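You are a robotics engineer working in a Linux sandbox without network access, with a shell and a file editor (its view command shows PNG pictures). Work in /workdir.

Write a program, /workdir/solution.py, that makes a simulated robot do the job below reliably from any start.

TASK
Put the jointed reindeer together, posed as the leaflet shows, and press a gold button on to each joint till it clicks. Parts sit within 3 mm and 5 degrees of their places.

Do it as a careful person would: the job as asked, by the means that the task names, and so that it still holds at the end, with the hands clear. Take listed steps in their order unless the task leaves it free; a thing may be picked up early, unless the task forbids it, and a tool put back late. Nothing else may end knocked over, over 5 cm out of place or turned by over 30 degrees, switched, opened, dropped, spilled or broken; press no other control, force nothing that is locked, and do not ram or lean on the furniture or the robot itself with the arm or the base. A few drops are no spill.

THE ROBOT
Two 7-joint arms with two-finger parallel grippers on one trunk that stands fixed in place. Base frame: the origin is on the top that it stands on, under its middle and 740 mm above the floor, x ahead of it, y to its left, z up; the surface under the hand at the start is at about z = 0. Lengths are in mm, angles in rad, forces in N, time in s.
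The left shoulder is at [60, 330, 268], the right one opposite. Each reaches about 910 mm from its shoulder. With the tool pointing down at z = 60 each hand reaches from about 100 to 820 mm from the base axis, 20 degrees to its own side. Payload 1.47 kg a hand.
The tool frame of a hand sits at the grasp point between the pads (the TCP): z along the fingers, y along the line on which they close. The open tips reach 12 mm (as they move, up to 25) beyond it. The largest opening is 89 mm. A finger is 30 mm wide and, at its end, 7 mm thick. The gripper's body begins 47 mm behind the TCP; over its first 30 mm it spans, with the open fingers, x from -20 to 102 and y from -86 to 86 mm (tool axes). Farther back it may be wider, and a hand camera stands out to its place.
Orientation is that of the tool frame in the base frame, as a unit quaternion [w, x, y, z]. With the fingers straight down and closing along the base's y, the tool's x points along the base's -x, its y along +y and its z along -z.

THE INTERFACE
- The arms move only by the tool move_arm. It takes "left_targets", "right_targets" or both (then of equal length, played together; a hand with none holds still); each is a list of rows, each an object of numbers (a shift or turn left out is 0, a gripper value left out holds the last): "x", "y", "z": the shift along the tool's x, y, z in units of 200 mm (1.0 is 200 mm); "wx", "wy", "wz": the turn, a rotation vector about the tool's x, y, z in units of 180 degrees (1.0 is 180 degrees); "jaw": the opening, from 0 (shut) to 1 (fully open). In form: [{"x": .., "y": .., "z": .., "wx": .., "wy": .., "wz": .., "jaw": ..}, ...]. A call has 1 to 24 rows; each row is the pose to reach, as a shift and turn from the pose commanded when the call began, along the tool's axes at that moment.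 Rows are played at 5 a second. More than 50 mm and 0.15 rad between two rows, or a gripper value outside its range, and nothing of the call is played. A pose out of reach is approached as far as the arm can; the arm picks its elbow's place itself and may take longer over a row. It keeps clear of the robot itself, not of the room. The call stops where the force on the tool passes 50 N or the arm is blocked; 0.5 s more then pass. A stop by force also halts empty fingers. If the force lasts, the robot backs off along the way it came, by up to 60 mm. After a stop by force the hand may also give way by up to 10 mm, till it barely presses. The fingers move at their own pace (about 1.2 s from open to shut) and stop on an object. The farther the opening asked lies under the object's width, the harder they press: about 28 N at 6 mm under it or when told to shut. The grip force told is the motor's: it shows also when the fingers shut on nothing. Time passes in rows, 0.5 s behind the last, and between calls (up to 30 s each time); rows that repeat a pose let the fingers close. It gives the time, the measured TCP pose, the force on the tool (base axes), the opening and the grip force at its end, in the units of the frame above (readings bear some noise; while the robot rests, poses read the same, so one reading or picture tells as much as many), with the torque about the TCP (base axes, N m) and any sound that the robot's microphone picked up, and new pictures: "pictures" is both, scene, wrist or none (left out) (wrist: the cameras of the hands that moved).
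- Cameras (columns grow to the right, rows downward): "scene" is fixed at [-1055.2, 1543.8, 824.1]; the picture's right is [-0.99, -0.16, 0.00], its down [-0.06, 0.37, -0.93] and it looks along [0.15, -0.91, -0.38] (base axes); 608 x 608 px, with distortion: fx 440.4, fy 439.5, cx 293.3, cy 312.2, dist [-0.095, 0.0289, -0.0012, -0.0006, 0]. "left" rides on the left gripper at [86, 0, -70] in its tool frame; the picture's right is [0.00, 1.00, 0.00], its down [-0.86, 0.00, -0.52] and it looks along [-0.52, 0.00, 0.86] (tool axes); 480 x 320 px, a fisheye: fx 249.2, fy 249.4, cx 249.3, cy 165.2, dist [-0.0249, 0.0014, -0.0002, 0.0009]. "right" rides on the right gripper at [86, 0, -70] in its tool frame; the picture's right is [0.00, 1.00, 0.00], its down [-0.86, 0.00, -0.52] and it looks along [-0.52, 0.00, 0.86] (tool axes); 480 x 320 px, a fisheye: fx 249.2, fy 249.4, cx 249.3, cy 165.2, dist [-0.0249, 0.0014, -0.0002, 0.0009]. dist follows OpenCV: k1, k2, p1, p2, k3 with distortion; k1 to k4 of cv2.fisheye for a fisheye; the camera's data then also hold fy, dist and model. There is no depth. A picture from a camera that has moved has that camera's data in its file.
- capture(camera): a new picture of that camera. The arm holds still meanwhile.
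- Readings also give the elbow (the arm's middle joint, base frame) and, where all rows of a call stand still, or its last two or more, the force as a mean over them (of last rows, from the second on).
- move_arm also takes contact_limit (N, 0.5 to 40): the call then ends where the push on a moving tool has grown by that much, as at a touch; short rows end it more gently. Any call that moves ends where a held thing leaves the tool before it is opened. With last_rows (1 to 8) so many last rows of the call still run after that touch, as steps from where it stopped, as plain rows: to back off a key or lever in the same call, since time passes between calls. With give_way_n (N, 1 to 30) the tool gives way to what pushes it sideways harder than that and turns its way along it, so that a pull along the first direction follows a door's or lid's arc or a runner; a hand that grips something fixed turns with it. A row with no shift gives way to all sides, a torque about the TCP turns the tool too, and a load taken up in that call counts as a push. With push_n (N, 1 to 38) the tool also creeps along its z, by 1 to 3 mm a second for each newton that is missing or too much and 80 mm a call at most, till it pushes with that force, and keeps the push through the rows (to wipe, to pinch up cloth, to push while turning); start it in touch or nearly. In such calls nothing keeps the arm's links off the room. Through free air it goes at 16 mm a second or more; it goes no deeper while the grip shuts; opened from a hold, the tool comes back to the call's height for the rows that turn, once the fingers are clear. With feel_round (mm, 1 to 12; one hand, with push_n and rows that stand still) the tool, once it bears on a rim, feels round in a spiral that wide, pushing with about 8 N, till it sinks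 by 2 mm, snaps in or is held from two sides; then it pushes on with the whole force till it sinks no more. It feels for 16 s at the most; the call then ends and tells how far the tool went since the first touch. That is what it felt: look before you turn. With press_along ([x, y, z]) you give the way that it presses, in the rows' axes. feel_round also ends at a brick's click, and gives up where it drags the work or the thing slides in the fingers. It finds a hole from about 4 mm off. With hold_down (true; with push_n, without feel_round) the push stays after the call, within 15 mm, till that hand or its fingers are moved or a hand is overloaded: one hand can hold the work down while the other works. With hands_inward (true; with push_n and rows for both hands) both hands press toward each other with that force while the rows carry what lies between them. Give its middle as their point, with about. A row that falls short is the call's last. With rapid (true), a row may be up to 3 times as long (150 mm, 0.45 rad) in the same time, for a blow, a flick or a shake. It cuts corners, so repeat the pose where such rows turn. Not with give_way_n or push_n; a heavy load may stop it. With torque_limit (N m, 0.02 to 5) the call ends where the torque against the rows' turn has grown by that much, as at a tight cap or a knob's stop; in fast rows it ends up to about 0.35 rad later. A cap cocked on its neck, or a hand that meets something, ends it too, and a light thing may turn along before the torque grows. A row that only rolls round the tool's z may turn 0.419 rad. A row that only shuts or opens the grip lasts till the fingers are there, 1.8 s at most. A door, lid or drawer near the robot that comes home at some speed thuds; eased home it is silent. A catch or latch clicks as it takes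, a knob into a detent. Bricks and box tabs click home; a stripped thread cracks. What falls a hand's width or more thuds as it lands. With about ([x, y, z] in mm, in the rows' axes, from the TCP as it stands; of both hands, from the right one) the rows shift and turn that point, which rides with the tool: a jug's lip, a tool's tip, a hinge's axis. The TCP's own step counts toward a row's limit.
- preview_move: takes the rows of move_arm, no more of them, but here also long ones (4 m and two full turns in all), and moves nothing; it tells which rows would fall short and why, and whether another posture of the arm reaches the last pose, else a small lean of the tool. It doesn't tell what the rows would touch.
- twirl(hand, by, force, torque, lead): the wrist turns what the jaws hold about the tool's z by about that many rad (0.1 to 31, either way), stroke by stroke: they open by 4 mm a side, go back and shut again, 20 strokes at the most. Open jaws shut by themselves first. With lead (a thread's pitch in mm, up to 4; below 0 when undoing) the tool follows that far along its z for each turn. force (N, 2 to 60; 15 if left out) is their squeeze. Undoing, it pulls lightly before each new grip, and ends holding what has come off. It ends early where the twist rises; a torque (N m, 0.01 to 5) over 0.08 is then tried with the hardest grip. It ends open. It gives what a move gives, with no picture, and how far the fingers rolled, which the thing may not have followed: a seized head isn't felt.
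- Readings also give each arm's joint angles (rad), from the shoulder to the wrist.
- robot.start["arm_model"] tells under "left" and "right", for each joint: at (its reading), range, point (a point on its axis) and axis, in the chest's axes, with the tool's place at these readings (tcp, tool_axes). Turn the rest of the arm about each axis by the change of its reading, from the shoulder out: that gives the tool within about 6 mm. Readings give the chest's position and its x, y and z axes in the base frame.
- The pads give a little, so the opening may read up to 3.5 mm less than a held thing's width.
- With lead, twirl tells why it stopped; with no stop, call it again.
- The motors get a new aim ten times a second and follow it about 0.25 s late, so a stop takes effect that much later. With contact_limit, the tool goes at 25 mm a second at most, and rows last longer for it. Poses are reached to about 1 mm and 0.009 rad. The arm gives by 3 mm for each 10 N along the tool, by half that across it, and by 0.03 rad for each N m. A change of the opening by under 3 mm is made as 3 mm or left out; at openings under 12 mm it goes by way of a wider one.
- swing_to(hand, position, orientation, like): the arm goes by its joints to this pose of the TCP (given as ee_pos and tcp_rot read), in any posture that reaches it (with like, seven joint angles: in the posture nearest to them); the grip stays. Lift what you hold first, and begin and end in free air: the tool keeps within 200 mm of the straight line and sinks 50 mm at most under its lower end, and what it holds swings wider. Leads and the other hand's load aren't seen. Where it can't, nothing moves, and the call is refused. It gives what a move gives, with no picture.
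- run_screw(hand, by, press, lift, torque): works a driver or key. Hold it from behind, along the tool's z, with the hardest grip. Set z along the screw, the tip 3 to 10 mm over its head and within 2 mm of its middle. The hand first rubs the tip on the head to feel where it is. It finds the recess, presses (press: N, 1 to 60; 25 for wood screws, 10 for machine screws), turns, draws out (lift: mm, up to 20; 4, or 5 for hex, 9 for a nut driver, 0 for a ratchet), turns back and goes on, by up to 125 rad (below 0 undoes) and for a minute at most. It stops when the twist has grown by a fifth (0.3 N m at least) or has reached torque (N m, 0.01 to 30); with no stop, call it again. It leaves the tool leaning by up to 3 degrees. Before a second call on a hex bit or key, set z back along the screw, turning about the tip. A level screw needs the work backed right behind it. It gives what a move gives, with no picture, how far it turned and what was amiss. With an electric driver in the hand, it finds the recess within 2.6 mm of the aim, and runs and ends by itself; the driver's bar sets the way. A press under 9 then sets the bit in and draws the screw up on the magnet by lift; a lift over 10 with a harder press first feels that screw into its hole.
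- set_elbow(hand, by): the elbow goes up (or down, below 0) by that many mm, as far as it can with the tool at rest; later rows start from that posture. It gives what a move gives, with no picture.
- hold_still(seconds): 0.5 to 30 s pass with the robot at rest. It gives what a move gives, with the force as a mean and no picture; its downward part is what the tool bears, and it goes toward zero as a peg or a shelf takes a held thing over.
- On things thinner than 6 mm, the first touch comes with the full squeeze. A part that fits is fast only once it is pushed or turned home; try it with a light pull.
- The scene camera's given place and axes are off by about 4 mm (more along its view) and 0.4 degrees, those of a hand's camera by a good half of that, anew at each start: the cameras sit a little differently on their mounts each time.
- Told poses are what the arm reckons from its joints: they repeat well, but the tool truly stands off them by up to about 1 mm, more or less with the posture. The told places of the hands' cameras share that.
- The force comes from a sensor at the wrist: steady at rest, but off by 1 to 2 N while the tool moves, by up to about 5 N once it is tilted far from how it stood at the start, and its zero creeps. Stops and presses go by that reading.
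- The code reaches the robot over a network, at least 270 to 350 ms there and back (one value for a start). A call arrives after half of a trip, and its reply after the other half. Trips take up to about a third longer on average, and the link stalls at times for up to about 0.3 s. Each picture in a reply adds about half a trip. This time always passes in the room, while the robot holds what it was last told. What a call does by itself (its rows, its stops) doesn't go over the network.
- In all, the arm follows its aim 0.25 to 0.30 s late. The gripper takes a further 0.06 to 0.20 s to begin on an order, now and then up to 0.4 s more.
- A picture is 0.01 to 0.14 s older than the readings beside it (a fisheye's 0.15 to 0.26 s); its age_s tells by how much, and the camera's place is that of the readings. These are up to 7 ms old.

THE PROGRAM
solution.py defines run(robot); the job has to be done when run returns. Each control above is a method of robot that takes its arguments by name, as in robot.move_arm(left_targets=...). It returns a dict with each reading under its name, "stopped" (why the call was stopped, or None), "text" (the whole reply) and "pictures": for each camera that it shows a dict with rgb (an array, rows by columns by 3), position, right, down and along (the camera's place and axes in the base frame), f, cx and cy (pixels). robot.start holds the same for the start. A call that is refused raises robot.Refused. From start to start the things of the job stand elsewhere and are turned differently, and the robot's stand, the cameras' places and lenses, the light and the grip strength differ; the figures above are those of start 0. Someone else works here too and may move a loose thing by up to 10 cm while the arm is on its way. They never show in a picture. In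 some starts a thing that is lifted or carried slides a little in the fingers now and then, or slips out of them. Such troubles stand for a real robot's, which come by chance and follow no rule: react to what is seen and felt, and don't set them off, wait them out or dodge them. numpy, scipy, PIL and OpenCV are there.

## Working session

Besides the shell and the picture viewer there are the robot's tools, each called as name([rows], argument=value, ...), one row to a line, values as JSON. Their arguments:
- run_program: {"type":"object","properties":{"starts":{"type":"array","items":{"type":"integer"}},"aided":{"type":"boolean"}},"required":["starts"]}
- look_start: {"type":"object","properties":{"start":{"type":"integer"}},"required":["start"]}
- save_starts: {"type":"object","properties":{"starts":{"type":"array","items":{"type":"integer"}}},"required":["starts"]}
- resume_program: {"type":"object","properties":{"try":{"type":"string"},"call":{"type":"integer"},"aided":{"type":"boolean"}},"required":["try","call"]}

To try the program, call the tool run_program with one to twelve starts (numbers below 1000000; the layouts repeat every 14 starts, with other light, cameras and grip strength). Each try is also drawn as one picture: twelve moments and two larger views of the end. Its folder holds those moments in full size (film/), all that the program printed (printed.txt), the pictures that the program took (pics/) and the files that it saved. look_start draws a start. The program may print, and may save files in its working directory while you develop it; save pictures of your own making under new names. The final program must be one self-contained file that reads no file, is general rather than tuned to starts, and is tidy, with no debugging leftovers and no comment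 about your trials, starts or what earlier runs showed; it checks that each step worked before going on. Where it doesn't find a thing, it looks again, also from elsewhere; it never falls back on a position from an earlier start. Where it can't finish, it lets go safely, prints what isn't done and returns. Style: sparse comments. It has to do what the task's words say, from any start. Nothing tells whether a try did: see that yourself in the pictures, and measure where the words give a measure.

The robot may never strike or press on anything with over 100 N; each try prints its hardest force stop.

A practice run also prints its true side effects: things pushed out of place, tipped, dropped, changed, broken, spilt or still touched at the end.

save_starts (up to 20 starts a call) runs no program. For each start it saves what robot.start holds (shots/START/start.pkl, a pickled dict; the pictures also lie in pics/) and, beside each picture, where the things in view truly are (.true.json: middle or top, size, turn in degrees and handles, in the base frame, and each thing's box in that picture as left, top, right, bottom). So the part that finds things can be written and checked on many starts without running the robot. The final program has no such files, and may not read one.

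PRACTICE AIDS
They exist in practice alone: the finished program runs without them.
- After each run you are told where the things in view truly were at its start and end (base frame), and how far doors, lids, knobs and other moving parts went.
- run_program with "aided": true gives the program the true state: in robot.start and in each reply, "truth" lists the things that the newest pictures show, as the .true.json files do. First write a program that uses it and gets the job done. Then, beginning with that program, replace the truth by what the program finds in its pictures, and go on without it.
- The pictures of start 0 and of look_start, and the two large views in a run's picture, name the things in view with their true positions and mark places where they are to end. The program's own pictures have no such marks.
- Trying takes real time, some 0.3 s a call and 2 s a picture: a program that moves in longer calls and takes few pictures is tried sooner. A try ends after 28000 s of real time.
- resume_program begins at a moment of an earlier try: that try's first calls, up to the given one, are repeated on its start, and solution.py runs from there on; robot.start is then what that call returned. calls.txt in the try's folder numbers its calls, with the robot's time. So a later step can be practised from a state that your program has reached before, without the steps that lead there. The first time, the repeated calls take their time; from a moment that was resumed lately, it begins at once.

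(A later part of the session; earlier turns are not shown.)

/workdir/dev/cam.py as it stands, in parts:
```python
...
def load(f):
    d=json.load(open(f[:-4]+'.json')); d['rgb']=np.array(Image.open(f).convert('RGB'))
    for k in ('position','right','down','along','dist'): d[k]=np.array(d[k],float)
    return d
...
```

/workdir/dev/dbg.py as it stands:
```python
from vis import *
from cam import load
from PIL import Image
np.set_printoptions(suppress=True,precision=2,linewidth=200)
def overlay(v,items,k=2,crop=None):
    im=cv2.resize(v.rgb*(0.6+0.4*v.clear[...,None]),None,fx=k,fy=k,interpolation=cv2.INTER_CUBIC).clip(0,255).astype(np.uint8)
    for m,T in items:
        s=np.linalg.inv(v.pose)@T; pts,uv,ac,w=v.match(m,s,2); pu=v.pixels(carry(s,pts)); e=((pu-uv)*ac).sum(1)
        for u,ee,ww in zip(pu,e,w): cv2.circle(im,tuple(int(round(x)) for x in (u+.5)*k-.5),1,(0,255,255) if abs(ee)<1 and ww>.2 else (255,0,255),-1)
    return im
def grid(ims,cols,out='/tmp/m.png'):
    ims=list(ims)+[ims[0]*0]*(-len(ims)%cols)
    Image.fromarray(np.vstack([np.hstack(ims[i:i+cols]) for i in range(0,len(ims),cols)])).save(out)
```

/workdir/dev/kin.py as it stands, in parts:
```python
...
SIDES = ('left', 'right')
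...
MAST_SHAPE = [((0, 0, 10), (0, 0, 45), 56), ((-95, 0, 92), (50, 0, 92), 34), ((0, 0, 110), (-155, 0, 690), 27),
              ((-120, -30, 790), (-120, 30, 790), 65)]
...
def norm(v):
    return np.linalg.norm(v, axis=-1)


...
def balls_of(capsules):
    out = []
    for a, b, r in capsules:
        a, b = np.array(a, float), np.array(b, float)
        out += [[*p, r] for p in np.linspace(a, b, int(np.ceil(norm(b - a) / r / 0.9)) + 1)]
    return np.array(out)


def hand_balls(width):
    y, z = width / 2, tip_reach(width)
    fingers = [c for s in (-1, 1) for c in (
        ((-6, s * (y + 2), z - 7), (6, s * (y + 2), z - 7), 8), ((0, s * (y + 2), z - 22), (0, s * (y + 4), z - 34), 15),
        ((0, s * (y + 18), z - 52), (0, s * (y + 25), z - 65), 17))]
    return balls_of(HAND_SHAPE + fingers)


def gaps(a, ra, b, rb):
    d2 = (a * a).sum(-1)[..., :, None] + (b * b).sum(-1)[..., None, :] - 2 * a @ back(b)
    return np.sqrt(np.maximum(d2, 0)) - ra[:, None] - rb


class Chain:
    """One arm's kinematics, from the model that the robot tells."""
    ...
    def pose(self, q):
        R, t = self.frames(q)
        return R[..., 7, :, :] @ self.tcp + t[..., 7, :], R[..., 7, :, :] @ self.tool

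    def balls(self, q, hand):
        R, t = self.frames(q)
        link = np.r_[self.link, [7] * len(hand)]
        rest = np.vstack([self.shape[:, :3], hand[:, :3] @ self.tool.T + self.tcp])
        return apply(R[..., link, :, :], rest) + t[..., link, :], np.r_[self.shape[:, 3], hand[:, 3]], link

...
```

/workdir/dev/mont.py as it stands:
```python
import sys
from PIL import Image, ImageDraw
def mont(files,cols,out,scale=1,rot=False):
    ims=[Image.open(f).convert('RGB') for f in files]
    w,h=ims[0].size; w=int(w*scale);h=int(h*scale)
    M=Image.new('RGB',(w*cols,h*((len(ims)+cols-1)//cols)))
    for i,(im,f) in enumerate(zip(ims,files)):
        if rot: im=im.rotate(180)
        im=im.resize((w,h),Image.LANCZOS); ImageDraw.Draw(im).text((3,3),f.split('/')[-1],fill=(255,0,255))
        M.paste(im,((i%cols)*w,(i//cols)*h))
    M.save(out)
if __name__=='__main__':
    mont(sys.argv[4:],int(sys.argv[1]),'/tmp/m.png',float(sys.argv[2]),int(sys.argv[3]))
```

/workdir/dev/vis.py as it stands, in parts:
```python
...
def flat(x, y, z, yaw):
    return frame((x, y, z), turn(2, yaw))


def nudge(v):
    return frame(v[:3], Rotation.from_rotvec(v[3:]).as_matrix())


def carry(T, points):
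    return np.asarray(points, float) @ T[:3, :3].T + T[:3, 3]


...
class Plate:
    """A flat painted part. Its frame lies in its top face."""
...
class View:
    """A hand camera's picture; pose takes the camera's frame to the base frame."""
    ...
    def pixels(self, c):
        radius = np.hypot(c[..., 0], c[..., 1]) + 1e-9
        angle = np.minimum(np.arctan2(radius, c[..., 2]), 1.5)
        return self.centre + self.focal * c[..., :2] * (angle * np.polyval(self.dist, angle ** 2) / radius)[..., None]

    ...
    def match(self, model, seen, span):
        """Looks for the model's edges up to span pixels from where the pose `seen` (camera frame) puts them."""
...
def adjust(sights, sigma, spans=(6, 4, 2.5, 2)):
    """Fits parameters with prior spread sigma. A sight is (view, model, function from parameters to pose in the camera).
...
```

run_program(starts=[10], aided=true)

```text
start 10: the program ran to its end; ended at 325 s after 214 calls; force stops 0; side effects: none; picture: runs/010_start10/film.png
truly, at the start (base frame, mm): reindeer body middle [192.0, -23.0, 7.0], turned -91.0 degrees; reindeer hind leg middle [305.0, 335.0, 14.0], turned -109.0 degrees; reindeer hind leg middle [267.0, 228.0, 14.0], turned -109.0 degrees; reindeer foreleg middle [285.0, 281.0, 14.0], turned -109.0 degrees; reindeer foreleg middle [247.0, 174.0, 14.0], turned -109.0 degrees; reindeer tail middle [204.0, -204.0, 14.0], turned -85.0 degrees; reindeer head middle [228.0, -298.0, 14.0], turned -85.0 degrees; snap button middle [32.0, -131.0, 5.0], turned -70.0 degrees; snap button middle [164.0, 278.0, 5.0], turned -112.0 degrees; snap button middle [47.0, -176.0, 5.0], turned -73.0 degrees; snap button middle [140.0, 242.0, 5.0], turned -115.0 degrees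; snap button middle [75.0, -222.0, 5.0], turned -99.0 degrees; snap button middle [27.0, 210.0, 5.0], turned -115.0 degrees; leaflet middle [506.0, -10.0, 131.0], turned -90.0 degrees; ribbed rest middle [221.0, -258.0, 6.0], turned 5.0 degrees; ribbed rest middle [276.0, 255.0, 6.0], turned -19.0 degrees
truly, at the end (base frame, mm): reindeer body middle [193.0, -21.0, 7.0], turned -91.0 degrees; reindeer hind leg middle [134.0, 2.0, 6.0], turned -91.0 degrees; reindeer hind leg middle [141.0, 51.0, 5.0], turned -111.0 degrees; reindeer foreleg middle [285.0, 281.0, 14.0], turned -109.0 degrees; reindeer foreleg middle [133.0, -44.0, 5.0], turned -91.0 degrees; reindeer tail middle [224.0, 58.0, 6.0], turned -42.0 degrees; reindeer head middle [245.0, -115.0, 5.0], turned -101.0 degrees; snap button middle [210.0, -83.0, 13.0], turned -99.0 degrees; snap button middle [174.0, 1.0, 13.0], turned -134.0 degrees; snap button middle [140.0, 242.0, 5.0], turned -115.0 degrees; snap button middle [75.0, -222.0, 5.0], turned -99.0 degrees; snap button middle [27.0, 210.0, 5.0], turned -115.0 degrees; ribbed rest middle [276.0, 255.0, 6.0], turned -19.0 degrees; ribbed rest middle [221.0, -258.0, 6.0], turned 5.0 degrees; leaflet middle [506.0, -10.0, 131.0], turned -90.0 degrees
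ight go [209.7 -83.1  34.8] err [0.3 0.4 1.9] [ 0. -2.  0.] dq 0.01 clr 90 f [ 1.1 -2.8 23.7] w 13.6 27.4  time: 307.4
## push [0.52 1.29 0.59] [ 1.1 -2.8 23.7] time: 307.4
right go [209.7 -83.1  33.8] err [0.2 0.9 2.9] [ 0. -2.  0.] dq 0.01 clr 90 f [ 0.6 -3.  24.2] w 13.6 28.3  time: 308.6
## push [0.42 1.79 0.59] [ 0.6 -3.  24.2] time: 308.6
right go [209.7 -83.1  32.8] err [0.4 1.  3.8] [2. 0. 2.] dq 0.02 clr 90 f [-1.  -1.9 27.5] w 13.6 28.0  time: 309.9
## push [0.62 1.89 0.49] [-1.  -1.9 27.5] time: 309.9
right go [209.7 -83.1  31.8] err [0.4 1.2 4.8] [ 2. -4.  2.] dq 0.02 clr 90 f [-0.5 -2.3 32.8] w 13.6 27.9  time: 311.1
## push [0.62 2.09 0.49] [-0.5 -2.3 32.8] time: 311.1
right go [209.5 -84.   36.1] err [-0.1  0.1 -3.5] [4. 4. 4.] dq 0.01 clr 89 f [0.1 0.2 7.1] w 22.0 0.1  time: 313.2
right go [209.5 -84.   61.1] err [-0.4 -0.8 -5.6] [2. 6. 2.] dq 0.02 clr 90 f [ 0.1  0.3 -0.1] w 22.0 0.0  time: 315.3
## [('reindeer body', [193.0, -21.0, 7.0], -91.0, 0, [0.0, 13.0]), ('reindeer hind leg', [134.0, 2.0, 6.0], -91.0, 1, [3.0, 9.0]), ('reindeer hind leg', [141.0, 51.0, 5.0], -111.0, 3, [0.0, 9.0]), ('reindeer foreleg', [285.0, 281.0, 14.0], -109.0, 0, [12.0, 16.0]), ('reindeer foreleg', [133.0, -44.0, 5.0], -91.0, 3, [0.0, 9.0]), ('reindeer tail', [224.0, 58.0, 6.0], -42.0, 7, [0.0, 11.0]), ('reindeer head', [245.0, -115.0, 5.0], -101.0, 1, [2.0, 9.0]), ('snap button', [210.0, -83.0, 13.0], -99.0, 0, [8.0, 18.0]), ('snap button', [164.0, 278.0, 5.0], -112.0, 0, [0.0, 10.0]), ('snap button', [174.0, 1.0, 13.0], -134.0, 0, [8.0, 18.0]), ('snap button', [140.0, 242.0, 5.0], -115.0, 0, [0.0, 10.0]), ('snap button', [75.0, -222.0, 5.0], -99.0, 0, [0.0, 10.0]), ('snap button', [27.0, 210.0, 5.0], -115.0, 0, [0.0, 10.0]), ('ribbed rest', [221.0, -258.0, 6.0], 5.0, 0, [0.0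, 12.0]), ('ribbed rest', [276.0, 255.0, 6.0], -19.0, 0, [0.0, 12.0]), ('leaflet', [506.0, -10.0, 131.0], -90.0, 0, [-2.0, 263.0])]
right go [209.1 -84.8  95.5] err [ 0.5 -0.9 -0.4] [ 2.  0. -0.] dq 0.01 clr 94 f [ 0.4  0.1 -0.4] w 22.0 0.0  time: 316.8
try 2 4.5
right swing [-0.22  0.14  1.28  2.56  1.76 -0.26 -1.25] dq 0.01 err [-0.31  0.73 -0.73] clr 30  time: 319.4
right swing [-0.2  -0.26  1.01  2.71  1.13  0.36 -1.2 ] dq 0.02 err [ 0.43 -0.25 -0.36] clr 30  time: 321.2
right swing [-0.21 -0.56  0.58  2.64  0.62  0.89 -1.19] dq 0.01 err [-0.27  0.09 -0.3 ] clr 39  time: 322.9
right swing [-0.22 -0.87  0.15  2.57  0.11  1.43 -1.17] dq 0.01 err [-0.1  -0.19  0.6 ] clr 100  time: 324.5
```

```bash
cd /workdir; d=$(ls -d runs/*|tail -1); cut -c1-260 $d/printed.txt | grep -E "##|refus|heard" ; python3 dev/mont.py 4 0.8 0 $(ls $d/pics/*_right.png | tail -n 24)
```

```text
## [-3.05 -2.02 -3.05 -0.05 -3.05 -1.66 -3.05] [3.05 2.06 3.05 3.16 3.05 3.11 3.05]
## cal left [ 1.45 -0.54  1.06] [ 0.26 -1.82 -1.95] 0.9970457902511078 [190.77 -23.36   4.  ] yaw -91.2 tilt [-0.2 -0. ]
## found hind leg [303.15 213.86  16.  ] yaw -109.2 tilt [0. 0.] 0.9882352941176471 255
## inhand [-0.35  0.69 -0.33] yaw -2.5 tilt [ 2. -0.] 0.7216494845360825 194 21.6
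## above [ 3.4  -0.09 13.59] yaw -2.5 tilt [-1.4 -0.3] 0.9841269841269841 189 body [190.01 -23.56   4.  ] yaw -91.2 tilt [-0.2 -0. ] 0.9966666666666667 300
## above [-0.54  0.37 11.71] yaw -0.1 tilt [-0.3  0.3] 0.9948186528497409 193 body [190.16 -23.58   4.  ] yaw -91.1 tilt [-0.2 -0. ] 0.9966887417218543 302
## down [ 0.48 -0.57 -0.51]
## result [-0.24  0.02  0.01] yaw 1.4 tilt [0.2 2.8] 0.9607843137254902 255 body [190.17 -23.51   4.  ] yaw -91.2 tilt [-0.2 -0. ] 0.9434523809523809
## found hind leg [340.84 321.57  16.  ] yaw -109.2 tilt [0. 0.] 0.9922178988326849 257
## inhand [ 3.39  0.75 -0.73] yaw -5.7 tilt [-0.1 -0.3] 0.9179487179487179 195 21.6
## above [-0.27 -0.85 14.41] yaw -0.2 tilt [ 0.  -0.1] 0.9693877551020408 196 body [190.45 -23.71   4.  ] yaw -91.2 tilt [-0.2 -0. ] 0.9553990610328639 426
## above [-0.15  0.18 10.91] yaw 0.3 tilt [ 0.  -0.1] 0.9846938775510204 196 body [190.49 -23.9    4.  ] yaw -91.2 tilt [-0.2 -0. ] 0.9561200923787528 433
## down [-0.07 -0.17 -0.67]
## result [ 0.09 -0.09  0.01] yaw 1.1 tilt [0.5 2.7] 0.9529411764705882 255 body [190.57 -23.27   4.  ] yaw -91.3 tilt [-0.2 -0. ] 0.9259259259259259
## found foreleg [284.44 160.17  16.  ] yaw -109.1 tilt [0. 0.] 0.9790209790209791 286
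## inhand [ 0.68 -0.55 -0.74] yaw -0.1 tilt [-0.3 -0.1] 0.9358974358974359 234 20.4
## above [-0.98 -0.68 14.05] yaw 0.0 tilt [ 0.1 -0. ] 1.0 218 body [190.75 -23.64   4.  ] yaw -91.3 tilt [-0.2 -0. ] 0.9267782426778243 478
## above [ 0.6   0.04 11.48] yaw 0.0 tilt [ 0.  -0.1] 0.9908256880733946 218 body [190.62 -23.6    4.  ] yaw -91.2 tilt [-0.2 -0. ] 0.9248434237995825 479
## down [-0.07 -0.09 -0.54]
## result [-0.19  0.11  0.07] yaw 0.0 tilt [-0.2  2.9] 0.968421052631579 285 body [190.81 -23.24   4.  ] yaw -91.3 tilt [-0.2 -0. ] 0.8993963782696177
## cal right [-1.31  1.21 -0.08] [-4.   -3.27 -1.28] 0.8936170212765957 [191.48 -23.49   4.  ] yaw -91.1 tilt [-0.2 -0.1]
## found tail [ 185.76 -206.73   16.  ] yaw -84.6 tilt [ 0. -0.] 0.8857142857142857 105
## inhand [0.85 0.54 0.2 ] yaw 0.1 tilt [0.1 0.3] 0.9555555555555556 45 21.2
## above [-0.94 -0.36 13.88] yaw 0.1 tilt [-0.1 -0. ] 0.9782608695652174 46 body [191.29 -23.27   4.  ] yaw -91.0 tilt [-0.2 -0.1] 0.91005291005291 378
## above [ 0.2  -0.03 11.57] yaw 0.1 tilt [-0.  -0.2] 0.9782608695652174 46 body [191.24 -23.53   4.  ] yaw -91.0 tilt [-0.2 -0.1] 0.9061662198391421 373
## down [-0.27  0.3  -0.14]
## result [-0.03  0.91 -0.1 ] yaw 0.3 tilt [ 0.1 -4.1] 0.8365384615384616 104 body [191.05 -23.02   4.  ] yaw -90.7 tilt [-0.2 -0.1] 0.875
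## found head [ 184.47 -276.71   16.  ] yaw -85.0 tilt [-0. -0.] 0.9558823529411765 272
## inhand [ 1.05 -0.69 -0.15] yaw 0.4 tilt [ 0.1 -0.3] 0.9382716049382716 162 28.4
## above [ 0.6   2.67 14.24] yaw 0.2 tilt [-1.2 -0.5] 0.9745222929936306 157 body [190.74 -23.16   4.  ] yaw -90.7 tilt [-0.2 -0.1] 0.9354005167958657 387
## above [ 0.34 -0.43 11.5 ] yaw -0.0 tilt [ 0.  -0.2] 0.98125 160 body [190.81 -23.22   4.  ] yaw -90.7 tilt [-0.2 -0.1] 0.937007874015748 381
## down [ 0.11 -0.63  7.45]
## result [-0.04  0.44  0.14] yaw -0.4 tilt [-1.3 -2.1] 0.9635627530364372 247 body [190.35 -22.41   4.  ] yaw -90.9 tilt [-0.2 -0.1] 0.8779342723004695
## button {'name': 'snap button', 'centre': [47.0, -176.0, 5.0], 'size': [14.0, 14.0, 10.0], 'yaw': -73.0, 'tilt': 0, 'foot_top_z': [0.0, 10.0]}
refused [ 2.42 -0.32 -0.75  2.83  2.17 -0.46 -1.23] [ 2.24 -0.29 -0.71  2.78  1.37 -0.09 -0.34] it found no way there; nothing moved
refused [ 2.42 -0.32 -0.75  2.83  2.17 -0.46 -1.23] [ 2.38 -0.32 -0.84  2.77  1.39 -0.11 -0.39] it found no way there; nothing moved
refused [ 2.42 -0.32 -0.75  2.83  2.17 -0.46 -1.23] [ 1.79 -0.29 -0.25  2.77  1.53 -0.08 -0.47] it found no way there; nothing moved
## body [190.74 -22.63   4.  ] yaw -90.8 tilt [-0.2 -0.1] 0.8162162162162162
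## touch [0.39 0.11 1.49] [ 0.  -0.6  0.8] time: 246.4 / stopped in row 8 (right hand): the force on the tool changed by as much as was asked; the commanded pose now lies on the row's line, as far along as the tool got
## push [0.39 0.31 1.39] [ 0.  -0.4  2.8] time: 248.1
## push [0.59 0.61 1.29] [ 0.  -0.8  5.2] time: 249.3
right go [173.5   0.   35.7] err [-0.3  0.4  1.8] [ 2. -0. -0.] dq 0.0 clr 41 f [-0.1  0.1  5.2] w 14.0 28.2  time: 250.6 / heard: snap
## push [0.09 0.51 0.29] [-0.1  0.1  5.2] time: 250.6 / heard: snap
## push [0.19 0.61 0.29] [-0.1 -1.5  8.2] time: 251.9
## push [0.29 0.71 0.19] [-0.2 -0.6 10.2] time: 253.1
## push [0.29 0.81 0.19] [-0.4 -0.9 12.6] time: 254.4
## push [0.39 1.01 0.19] [-0.5 -1.4 15. ] time: 255.7
## push [0.49 1.01 0.09] [ 0.8 -2.  17.2] time: 257.0
## push [0.49 1.21 0.09] [ 0.9 -1.6 17.4] time: 258.2
## push [0.59 1.41 0.09] [-0.7 -2.4 19.9] time: 259.4
## push [0.69 1.71 0.19] [ 0.4 -1.5 21.6] time: 260.7
## push [0.69 1.91 0.19] [ 0.3 -2.  24. ] time: 261.9
## [('reindeer body', [193.0, -21.0, 7.0], -91.0, 0, [0.0, 13.0]), ('reindeer hind leg', [134.0, 1.0, 6.0], -90.0, 1, [3.0, 9.0]), ('reindeer hind leg', [141.0, 50.0, 5.0], -112.0, 3, [0.0, 9.0]), ('reindeer foreleg', [285.0, 281.0, 14.0], -109.0, 0, [12.0, 16
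## button {'name': 'snap button', 'centre': [32.0, -131.0, 5.0], 'size': [14.0, 14.0, 10.0], 'yaw': -70.0, 'tilt': 0, 'foot_top_z': [0.0, 10.0]}
## body [191.12 -22.58   4.  ] yaw -91.0 tilt [-0.2 -0.1] 0.8461538461538461
## touch [-0.18 -0.11  2.19] [ 0.9 -0.2  0.4] time: 295.5 / stopped in row 7 (right hand): the force on the tool changed by as much as was asked; the commanded pose now lies on the row's line, as far along as the tool got
## push [-0.08  0.09  2.09] [ 0.3 -0.7  2.5] time: 297.4
## push [-0.08  0.39  1.89] [ 0.4 -0.9  5.4] time: 298.6
right go [209.3 -84.1  35.3] err [0.2 0.5 1.7] [ 2. -2.  0.] dq 0.01 clr 90 f [0.9 0.2 5.9] w 13.6 28.0  time: 299.8 / heard: snap
## push [0.02 0.39 0.89] [0.9 0.2 5.9] time: 299.8 / heard: snap
## push [0.02 0.49 0.79] [ 0.3 -1.7  8.9] time: 301.1
## push [0.02 0.59 0.79] [ 0.1 -0.8 11.6] time: 302.4
## push [0.12 0.69 0.69] [ 0.1 -1.2 14.5] time: 303.6
## push [0.22 0.89 0.69] [-0.6 -1.9 18.3] time: 304.9
## push [0.52 0.99 0.59] [-0.7 -2.2 21.6] time: 306.1
## push [0.52 1.29 0.59] [ 1.1 -2.8 23.7] time: 307.4
## push [0.42 1.79 0.59] [ 0.6 -3.  24.2] time: 308.6
## push [0.62 1.89 0.49] [-1.  -1.9 27.5] time: 309.9
## push [0.62 2.09 0.49] [-0.5 -2.3 32.8] time: 311.1
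## [('reindeer body', [193.0, -21.0, 7.0], -91.0, 0, [0.0, 13.0]), ('reindeer hind leg', [134.0, 2.0, 6.0], -91.0, 1, [3.0, 9.0]), ('reindeer hind leg', [141.0, 51.0, 5.0], -111.0, 3, [0.0, 9.0]), ('reindeer foreleg', [285.0, 281.0, 14.0], -109.0, 0, [12.0, 16
```

View /tmp/m.png

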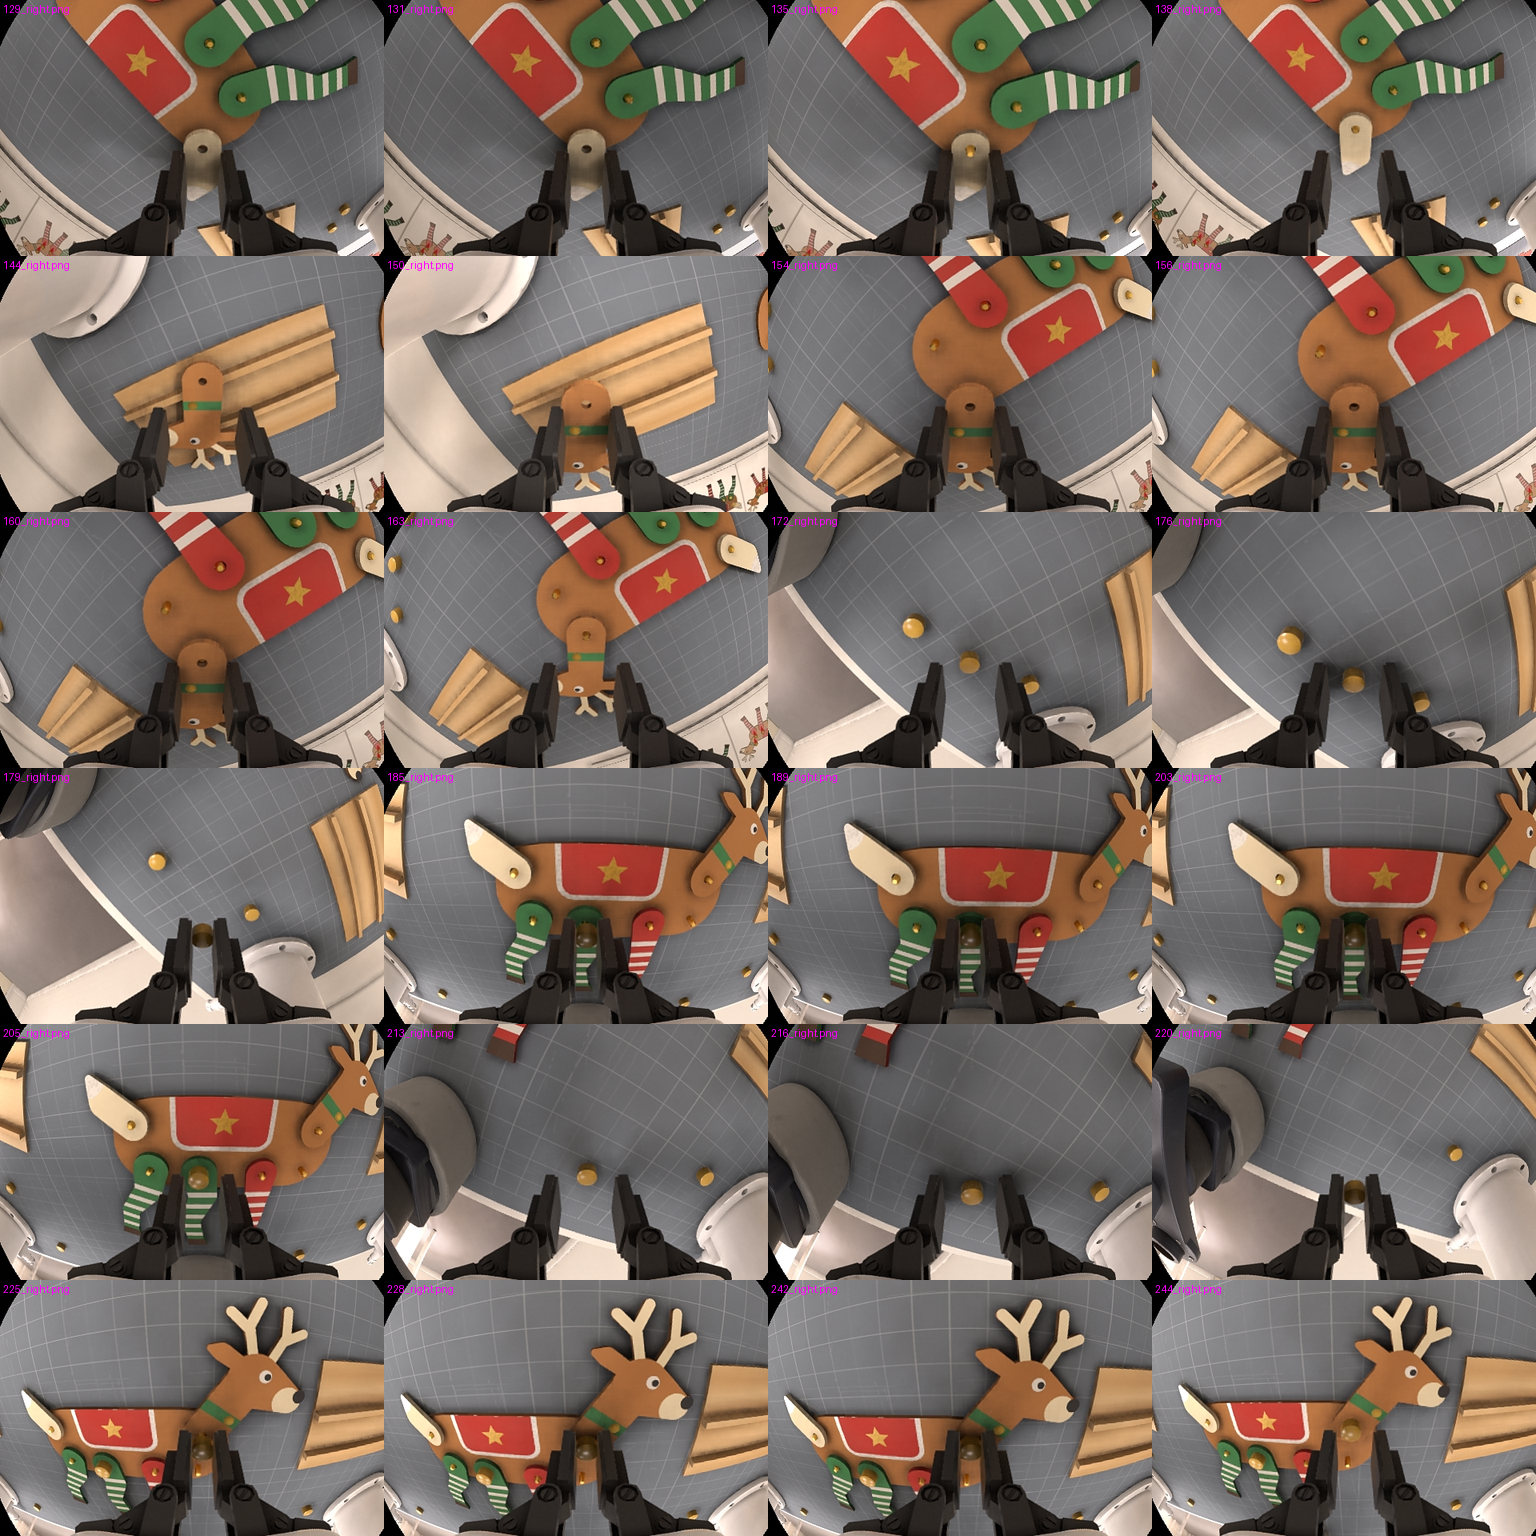

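```bash
cd /workdir; grep -B6 -A8 "^refused" runs/010_start10/printed.txt | cut -c1-200; grep -h "^refused" runs/00*/printed.txt; cd dev; cat > /tmp/t.py <<'EOF'
import sys; sys.path.insert(0,'/workdir/dev')
from kin import *
import pickle,re,glob
np.set_printoptions(suppress=True,precision=2,linewidth=200)
st=pickle.load(open('/workdir/shots/10/start.pkl','rb'))
C={s:Chain(st,s) for s in SIDES}
def info(side,a,b,w=20):
    ch=C[side]; q=np.linspace(a,b,30); p,R=ch.pose(q); c,r,link=ch.balls(q,hand_balls(w)); f=ch.foot; m=balls_of(MAST_SHAPE[2:3])
    g=lambda A,B,rb:gaps(c[:,A],r[A],B,rb).min((1,2))
    o=[g(link>2,f[:,:3],f[:,3]),g(link>1,m[:,:3],m[:,3]),g(link>4,c[:,link<3],r[link<3]),g(link==7,c[:,(link==3)|(link==4)],r[(link==3)|(link==4)])]
    return 'p0 %s p1 %s sink %d dev %d | '%(p[0].round(),p[-1].round(),min(p[0,2],p[-1,2])-p[:,2].min(),norm(p-np.linspace(p[0],p[-1],30)).max())+' '.join('%s %d/%d/%d'%(n,x[0],x.min(),x[-1]) for n,x in zip(('foot','pole','sh','elb'),o))
vec=lambda s:np.array(s.split(),float)
for f in sorted(glob.glob('/workdir/runs/*/printed.txt')):
    for l in open(f):
        if l.startswith('refused'):
            a,b=map(vec,re.findall(r'\[(.*?)\]',l)[:2]); print(f[14:24],info('right',a,b))
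EOF
python3 /tmp/t.py
```

```text
right go [  47.  -176.    48.5] err [ 0.2 -0.1 -0.2] [-2. -1.  1.] dq 0.0 clr 36 f [ 0.5 -0.3 -0.2] w 33.2 0.0  time: 228.1
right go [  47.  -176.    28.5] err [ 0.  -0.1  0.5] [-3. -4.  1.] dq 0.01 clr 33 f [ 0.2  0.1 -0.4] w 33.2 0.2  time: 230.3
right go [  47.  -176.    28.5] err [ 0.  -0.2  0.6] [-2. -1.  1.] dq 0.01 clr 33 f [ 0.2  0.  -0.3] w 14.0 27.7  time: 233.1
right go [  47.  -176.    88.5] err [0.4 0.4 0.2] [-2. -1.  1.] dq 0.0 clr 37 f [ 0.5 -0.3 -0.1] w 14.0 28.0  time: 235.1
try 0 4.3
right swing [ 2.44 -0.33 -0.76  2.84  2.15 -0.47 -1.2 ] dq 0.03 err [-0.17  0.26 -0.39] clr 30  time: 237.6
refused [ 2.42 -0.32 -0.75  2.83  2.17 -0.46 -1.23] [ 2.24 -0.29 -0.71  2.78  1.37 -0.09 -0.34] it found no way there; nothing moved
try 0 5.1
refused [ 2.42 -0.32 -0.75  2.83  2.17 -0.46 -1.23] [ 2.38 -0.32 -0.84  2.77  1.39 -0.11 -0.39] it found no way there; nothing moved
try 0 6.2
refused [ 2.42 -0.32 -0.75  2.83  2.17 -0.46 -1.23] [ 1.79 -0.29 -0.25  2.77  1.53 -0.08 -0.47] it found no way there; nothing moved
unreachable
right go [172.4  -0.1  45.6] err [-0.3 -0.3 -0.7] [-4.  2.  6.] dq 2.85 clr 41 f [ 0.3 -0.3 -0.4] w 14.0 28.6  time: 242.2
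## body [190.74 -22.63   4.  ] yaw -90.8 tilt [-0.2 -0.1] 0.8162162162162162
right go [173.1  -0.1  44.2] err [ 0.2 -0.4 -0.1] [-4.  2.  6.] dq 0.01 clr 43 f [ 0.1 -0.3 -0.3] w 14.0 27.4  time: 244.0
right go [173.1  -0.1  36.2] err [0.4 0.1 2.5] [-2.  0. -4.] dq 0.06 clr 41 f [ 0.  -0.6  0.8] w 14.0 28.1 stopped in row 8 (right hand): the force on the tool changed by as much as was asked; the com
## touch [0.39 0.11 1.49] [ 0.  -0.6  0.8] time: 246.4 / stopped in row 8 (right hand): the force on the tool changed by as much as was asked; the commanded pose now lies on the row's line, as far alo
right go [173.5   0.   37.7] err [0.  0.2 0.9] [0. 0. 0.] dq 0.0 clr 41 f [ 0.  -0.4  2.8] w 14.0 28.0  time: 248.1
## push [0.39 0.31 1.39] [ 0.  -0.4  2.8] time: 248.1
refused [-0.93 -0.48 -0.6   2.85  2.75 -0.73  1.45] [ 0.45 -0.51 -0.48  2.89  2.8  -0.74  1.85] it found no way there; nothing moved
refused [-0.93 -0.48 -0.6   2.85  2.75 -0.73  1.45] [ 0.68 -0.59 -0.62  2.91  2.67 -0.79  2.06] it found no way there; nothing moved
refused [-0.54 -0.7  -0.59  2.75  2.7  -0.78  0.66] [ 0.43 -0.5  -0.46  2.89  2.81 -0.73 -1.31] it found no way there; nothing moved
refused [ 2.53 -0.48 -0.47  2.88  2.82 -0.72 -1.82] [ 2.79 -0.55 -0.32  2.94  2.9  -0.74 -2.01] it found no way there; nothing moved
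refused [ 2.53 -0.48 -0.47  2.88  2.82 -0.72 -1.82] [ 2.79 -0.55 -0.32  2.94  2.9  -0.74 -2.53] it found no way there; nothing moved
refused [ 2.53 -0.48 -0.47  2.88  2.82 -0.72 -1.82] [ 2.69 -0.52 -0.37  2.92  2.87 -0.73 -0.96] it found no way there; nothing moved
refused [ 2.13 -0.64 -1.04  2.75  2.42 -0.89 -1.62] [ 1.91  0.05 -0.74  2.4   0.06  0.7   0.23] it found no way there; nothing moved
refused [ 2.13 -0.64 -1.04  2.75  2.42 -0.89 -1.62] [ 2.38  0.12 -1.21  2.4   0.17  0.71  0.14] it found no way there; nothing moved
refused [ 2.13 -0.64 -1.04  2.75  2.42 -0.89 -1.62] [ 1.55  0.04 -0.38  2.4   0.03  0.7   0.25] it found no way there; nothing moved
006_start7 p0 [  33. -474.   95.] p1 [ 187. -364.   96.] sink 0 dev 37 | foot 43/26/26 pole 198/198/203 sh 43/30/30 elb 187/186/186
006_start7 p0 [  33. -474.   95.] p1 [ 186. -363.   96.] sink 0 dev 37 | foot 43/26/26 pole 198/198/208 sh 43/27/27 elb 187/181/181
006_start7 p0 [ 114. -529.  151.] p1 [ 188. -363.   95.] sink 0 dev 32 | foot 34/27/27 pole 187/187/203 sh 41/30/30 elb 182/182/187
006_start7 p0 [  23. -201.   94.] p1 [ -14. -245.   96.] sink 0 dev 3 | foot 35/16/16 pole 81/81/110 sh 33/14/14 elb 188/186/186
006_start7 p0 [  23. -201.   94.] p1 [ -14. -245.   96.] sink 0 dev 3 | foot 35/22/22 pole 81/81/125 sh 33/14/14 elb 188/186/186
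006_start7 p0 [  23. -201.   94.] p1 [  -3. -228.   95.] sink 0 dev 1 | foot 35/15/15 pole 81/81/118 sh 33/20/20 elb 188/187/187
009_start1 p0 [ 203. -203.  103.] p1 [224.  58. 102.] sink 0 dev 206 | foot 96/96/124 pole 172/169/169 sh 83/83/137 elb 171/171/258
009_start1 p0 [ 203. -203.  103.] p1 [224.  56.  99.] sink 0 dev 182 | foot 96/96/124 pole 172/168/168 sh 83/83/137 elb 171/171/258
009_start1 p0 [ 203. -203.  103.] p1 [224.  58. 102.] sink 0 dev 221 | foot 96/96/124 pole 172/169/169 sh 83/83/137 elb 171/171/258
010_start1 p0 [137. -79.  74.] p1 [137.  57. 118.] sink 0 dev 16 | foot 109/104/111 pole 70/70/87 sh 84/80/86 elb 212/212/238
010_start1 p0 [137. -79.  74.] p1 [129.  59. 117.] sink 0 dev 15 | foot 109/106/114 pole 70/70/85 sh 84/81/87 elb 212/212/237
010_start1 p0 [137. -79.  74.] p1 [155.  56. 145.] sink 0 dev 15 | foot 109/108/115 pole 70/70/88 sh 84/84/93 elb 212/212/238
```

```bash
cd /workdir/dev; ls ../runs/010_start10/pics/*.png | xargs -n1 basename | tr '\n' ' '; cat ../runs/010_start10/pics/129_right.json; cat > /tmp/t.py <<'EOF'
import sys; sys.path.insert(0,'/workdir/dev')
from dbg import *
import glob
from scipy.optimize import least_squares
m=Plate('body'); ims=[]
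for side in ('left','right'):
    fs=sorted(glob.glob('/workdir/runs/010_start10/pics/*_%s.png'%side))[1:4]
    vs=[View(load(f)) for f in fs]
    for v in vs: v.clear[200:,:170]=0; v.clear[200:,330:]=0
    B=flat(191,-23.4,4,np.radians(-91.1))
    x,sh,n=adjust([(v,m,lambda x,v=v:np.linalg.inv(v.told@nudge(x[:6]))@B@nudge(x[6:])) for v in vs],[2,2,2,.005,.005,.005,3,3,.1,.003,.003,.05],(10,6,4,2.5,2))
    print(side,x[:3],x[3:6]*1e3,x[6:9],sh)
    F=[v.match(m,np.linalg.inv(v.told@nudge(x[:6]))@B@nudge(x[6:]),2) for v in vs]
    f0,c0,d0=vs[0].focal.copy(),vs[0].centre.copy(),vs[0].dist.copy()
    for free in (1e-4,1):
        sg=np.r_[2,2,2,.005,.005,.005,3,3,.1,.003,.003,.05,np.array([.01,.003,2,2,.01])*free]
        def res(y):
            z=y*sg; o=[]
            for v,(p,uv,ac,w) in zip(vs,F):
                v.focal=f0*(1+z[12])*[1,1+z[13]]; v.centre=c0+z[14:16]; v.dist=d0.copy(); v.dist[3]+=z[16]
                o.append(((v.pixels(carry(np.linalg.inv(v.told@nudge(z[:6]))@B@nudge(z[6:12]),p))-uv)*ac).sum(1)*np.sqrt(w))
            return np.r_[np.concatenate(o),y*.5]
        r=least_squares(res,np.r_[x,[0]*5]/sg,loss='cauchy',f_scale=.5); z=r.x*sg
        print('  ',z[:3],z[3:6]*1e3,z[6:9],z[9:12]*1e3,'lens',z[12:14]*100,z[14:16],z[16]*100,'cost',r.cost,np.median(abs(r.fun)))
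    for v in vs:
        v.focal,v.centre,v.dist=f0,c0,d0
        v.pose=v.told@nudge(x[:6]); ims.append(overlay(v,[(m,B@nudge(x[6:]))],2)[20:560,200:800])
grid(ims,3)
EOF
python3 /tmp/t.py
```

```text
000_left.png 000_right.png 000_scene.png 007_left.png 011_left.png 015_left.png 019_left.png 025_left.png 029_left.png 031_left.png 035_left.png 038_left.png 043_left.png 050_left.png 054_left.png 056_left.png 060_left.png 063_left.png 068_left.png 075_left.png 080_left.png 082_left.png 086_left.png 089_left.png 098_right.png 102_right.png 105_right.png 111_right.png 117_right.png 129_right.png 131_right.png 135_right.png 138_right.png 144_right.png 150_right.png 154_right.png 156_right.png 160_right.png 163_right.png 172_right.png 176_right.png 179_right.png 185_right.png 189_right.png 203_right.png 205_right.png 213_right.png 216_right.png 220_right.png 225_right.png 228_right.png 242_right.png 244_right.png {"position": [169.5, -11.9, 113.6], "right": [-0.7865, 0.6176, 0.0031], "down": [0.5311, 0.6738, 0.5136], "along": [0.3152, 0.4056, -0.858], "f": 249.2, "cx": 249.3, "cy": 165.2, "fy": 249.4, "dist": [-0.0249, 0.0014, -0.0002, 0.0009], "model": "fisheye", "age_s": 0.202}left [ 1.46 -0.55  1.06] [ 0.23 -1.89 -1.96] [-0.03 -0.23  0.  ] 0.997039230199852
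   [ 1.82 -0.56  1.07] [ 0.2  -4.23 -1.98] [-0.04 -0.22  0.01] [-1.1   3.94 -3.16] lens [ 0. -0.] [ 0. -0.] -8.011572662169411e-09 cost 23.641368528547687 0.1282519029306618
   [ 1.92 -0.93  0.35] [ 0.3  -1.25 -0.99] [-0.05 -0.22  0.01] [-1.07  3.94 -4.27] lens [0.53 0.11] [ 0.88 -0.67] -0.47074642388327703 cost 23.444797994700558 0.12619619408566157
right [-1.38  1.22 -0.08] [-3.98 -2.84 -0.93] [ 0.07  0.48 -0.  ] 0.8988183161004432
   [-1.14  1.15 -0.07] [-4.38 -4.42 -1.45] [ 0.07  0.49 -0.  ] [-1.63  3.54  0.  ] lens [-0.  0.] [ 0. -0.] 1.1135768866847405e-08 cost 21.20768447841332 0.10156715057443837
   [-1.11  1.1  -0.04] [-1.68 -2.83 -1.22] [ 0.07  0.49 -0.  ] [-1.94  3.54 -0.25] lens [-0.05  0.04] [ 0.43 -0.74] 0.10136316197252435 cost 21.08877269805966 0.1025423458379004
```

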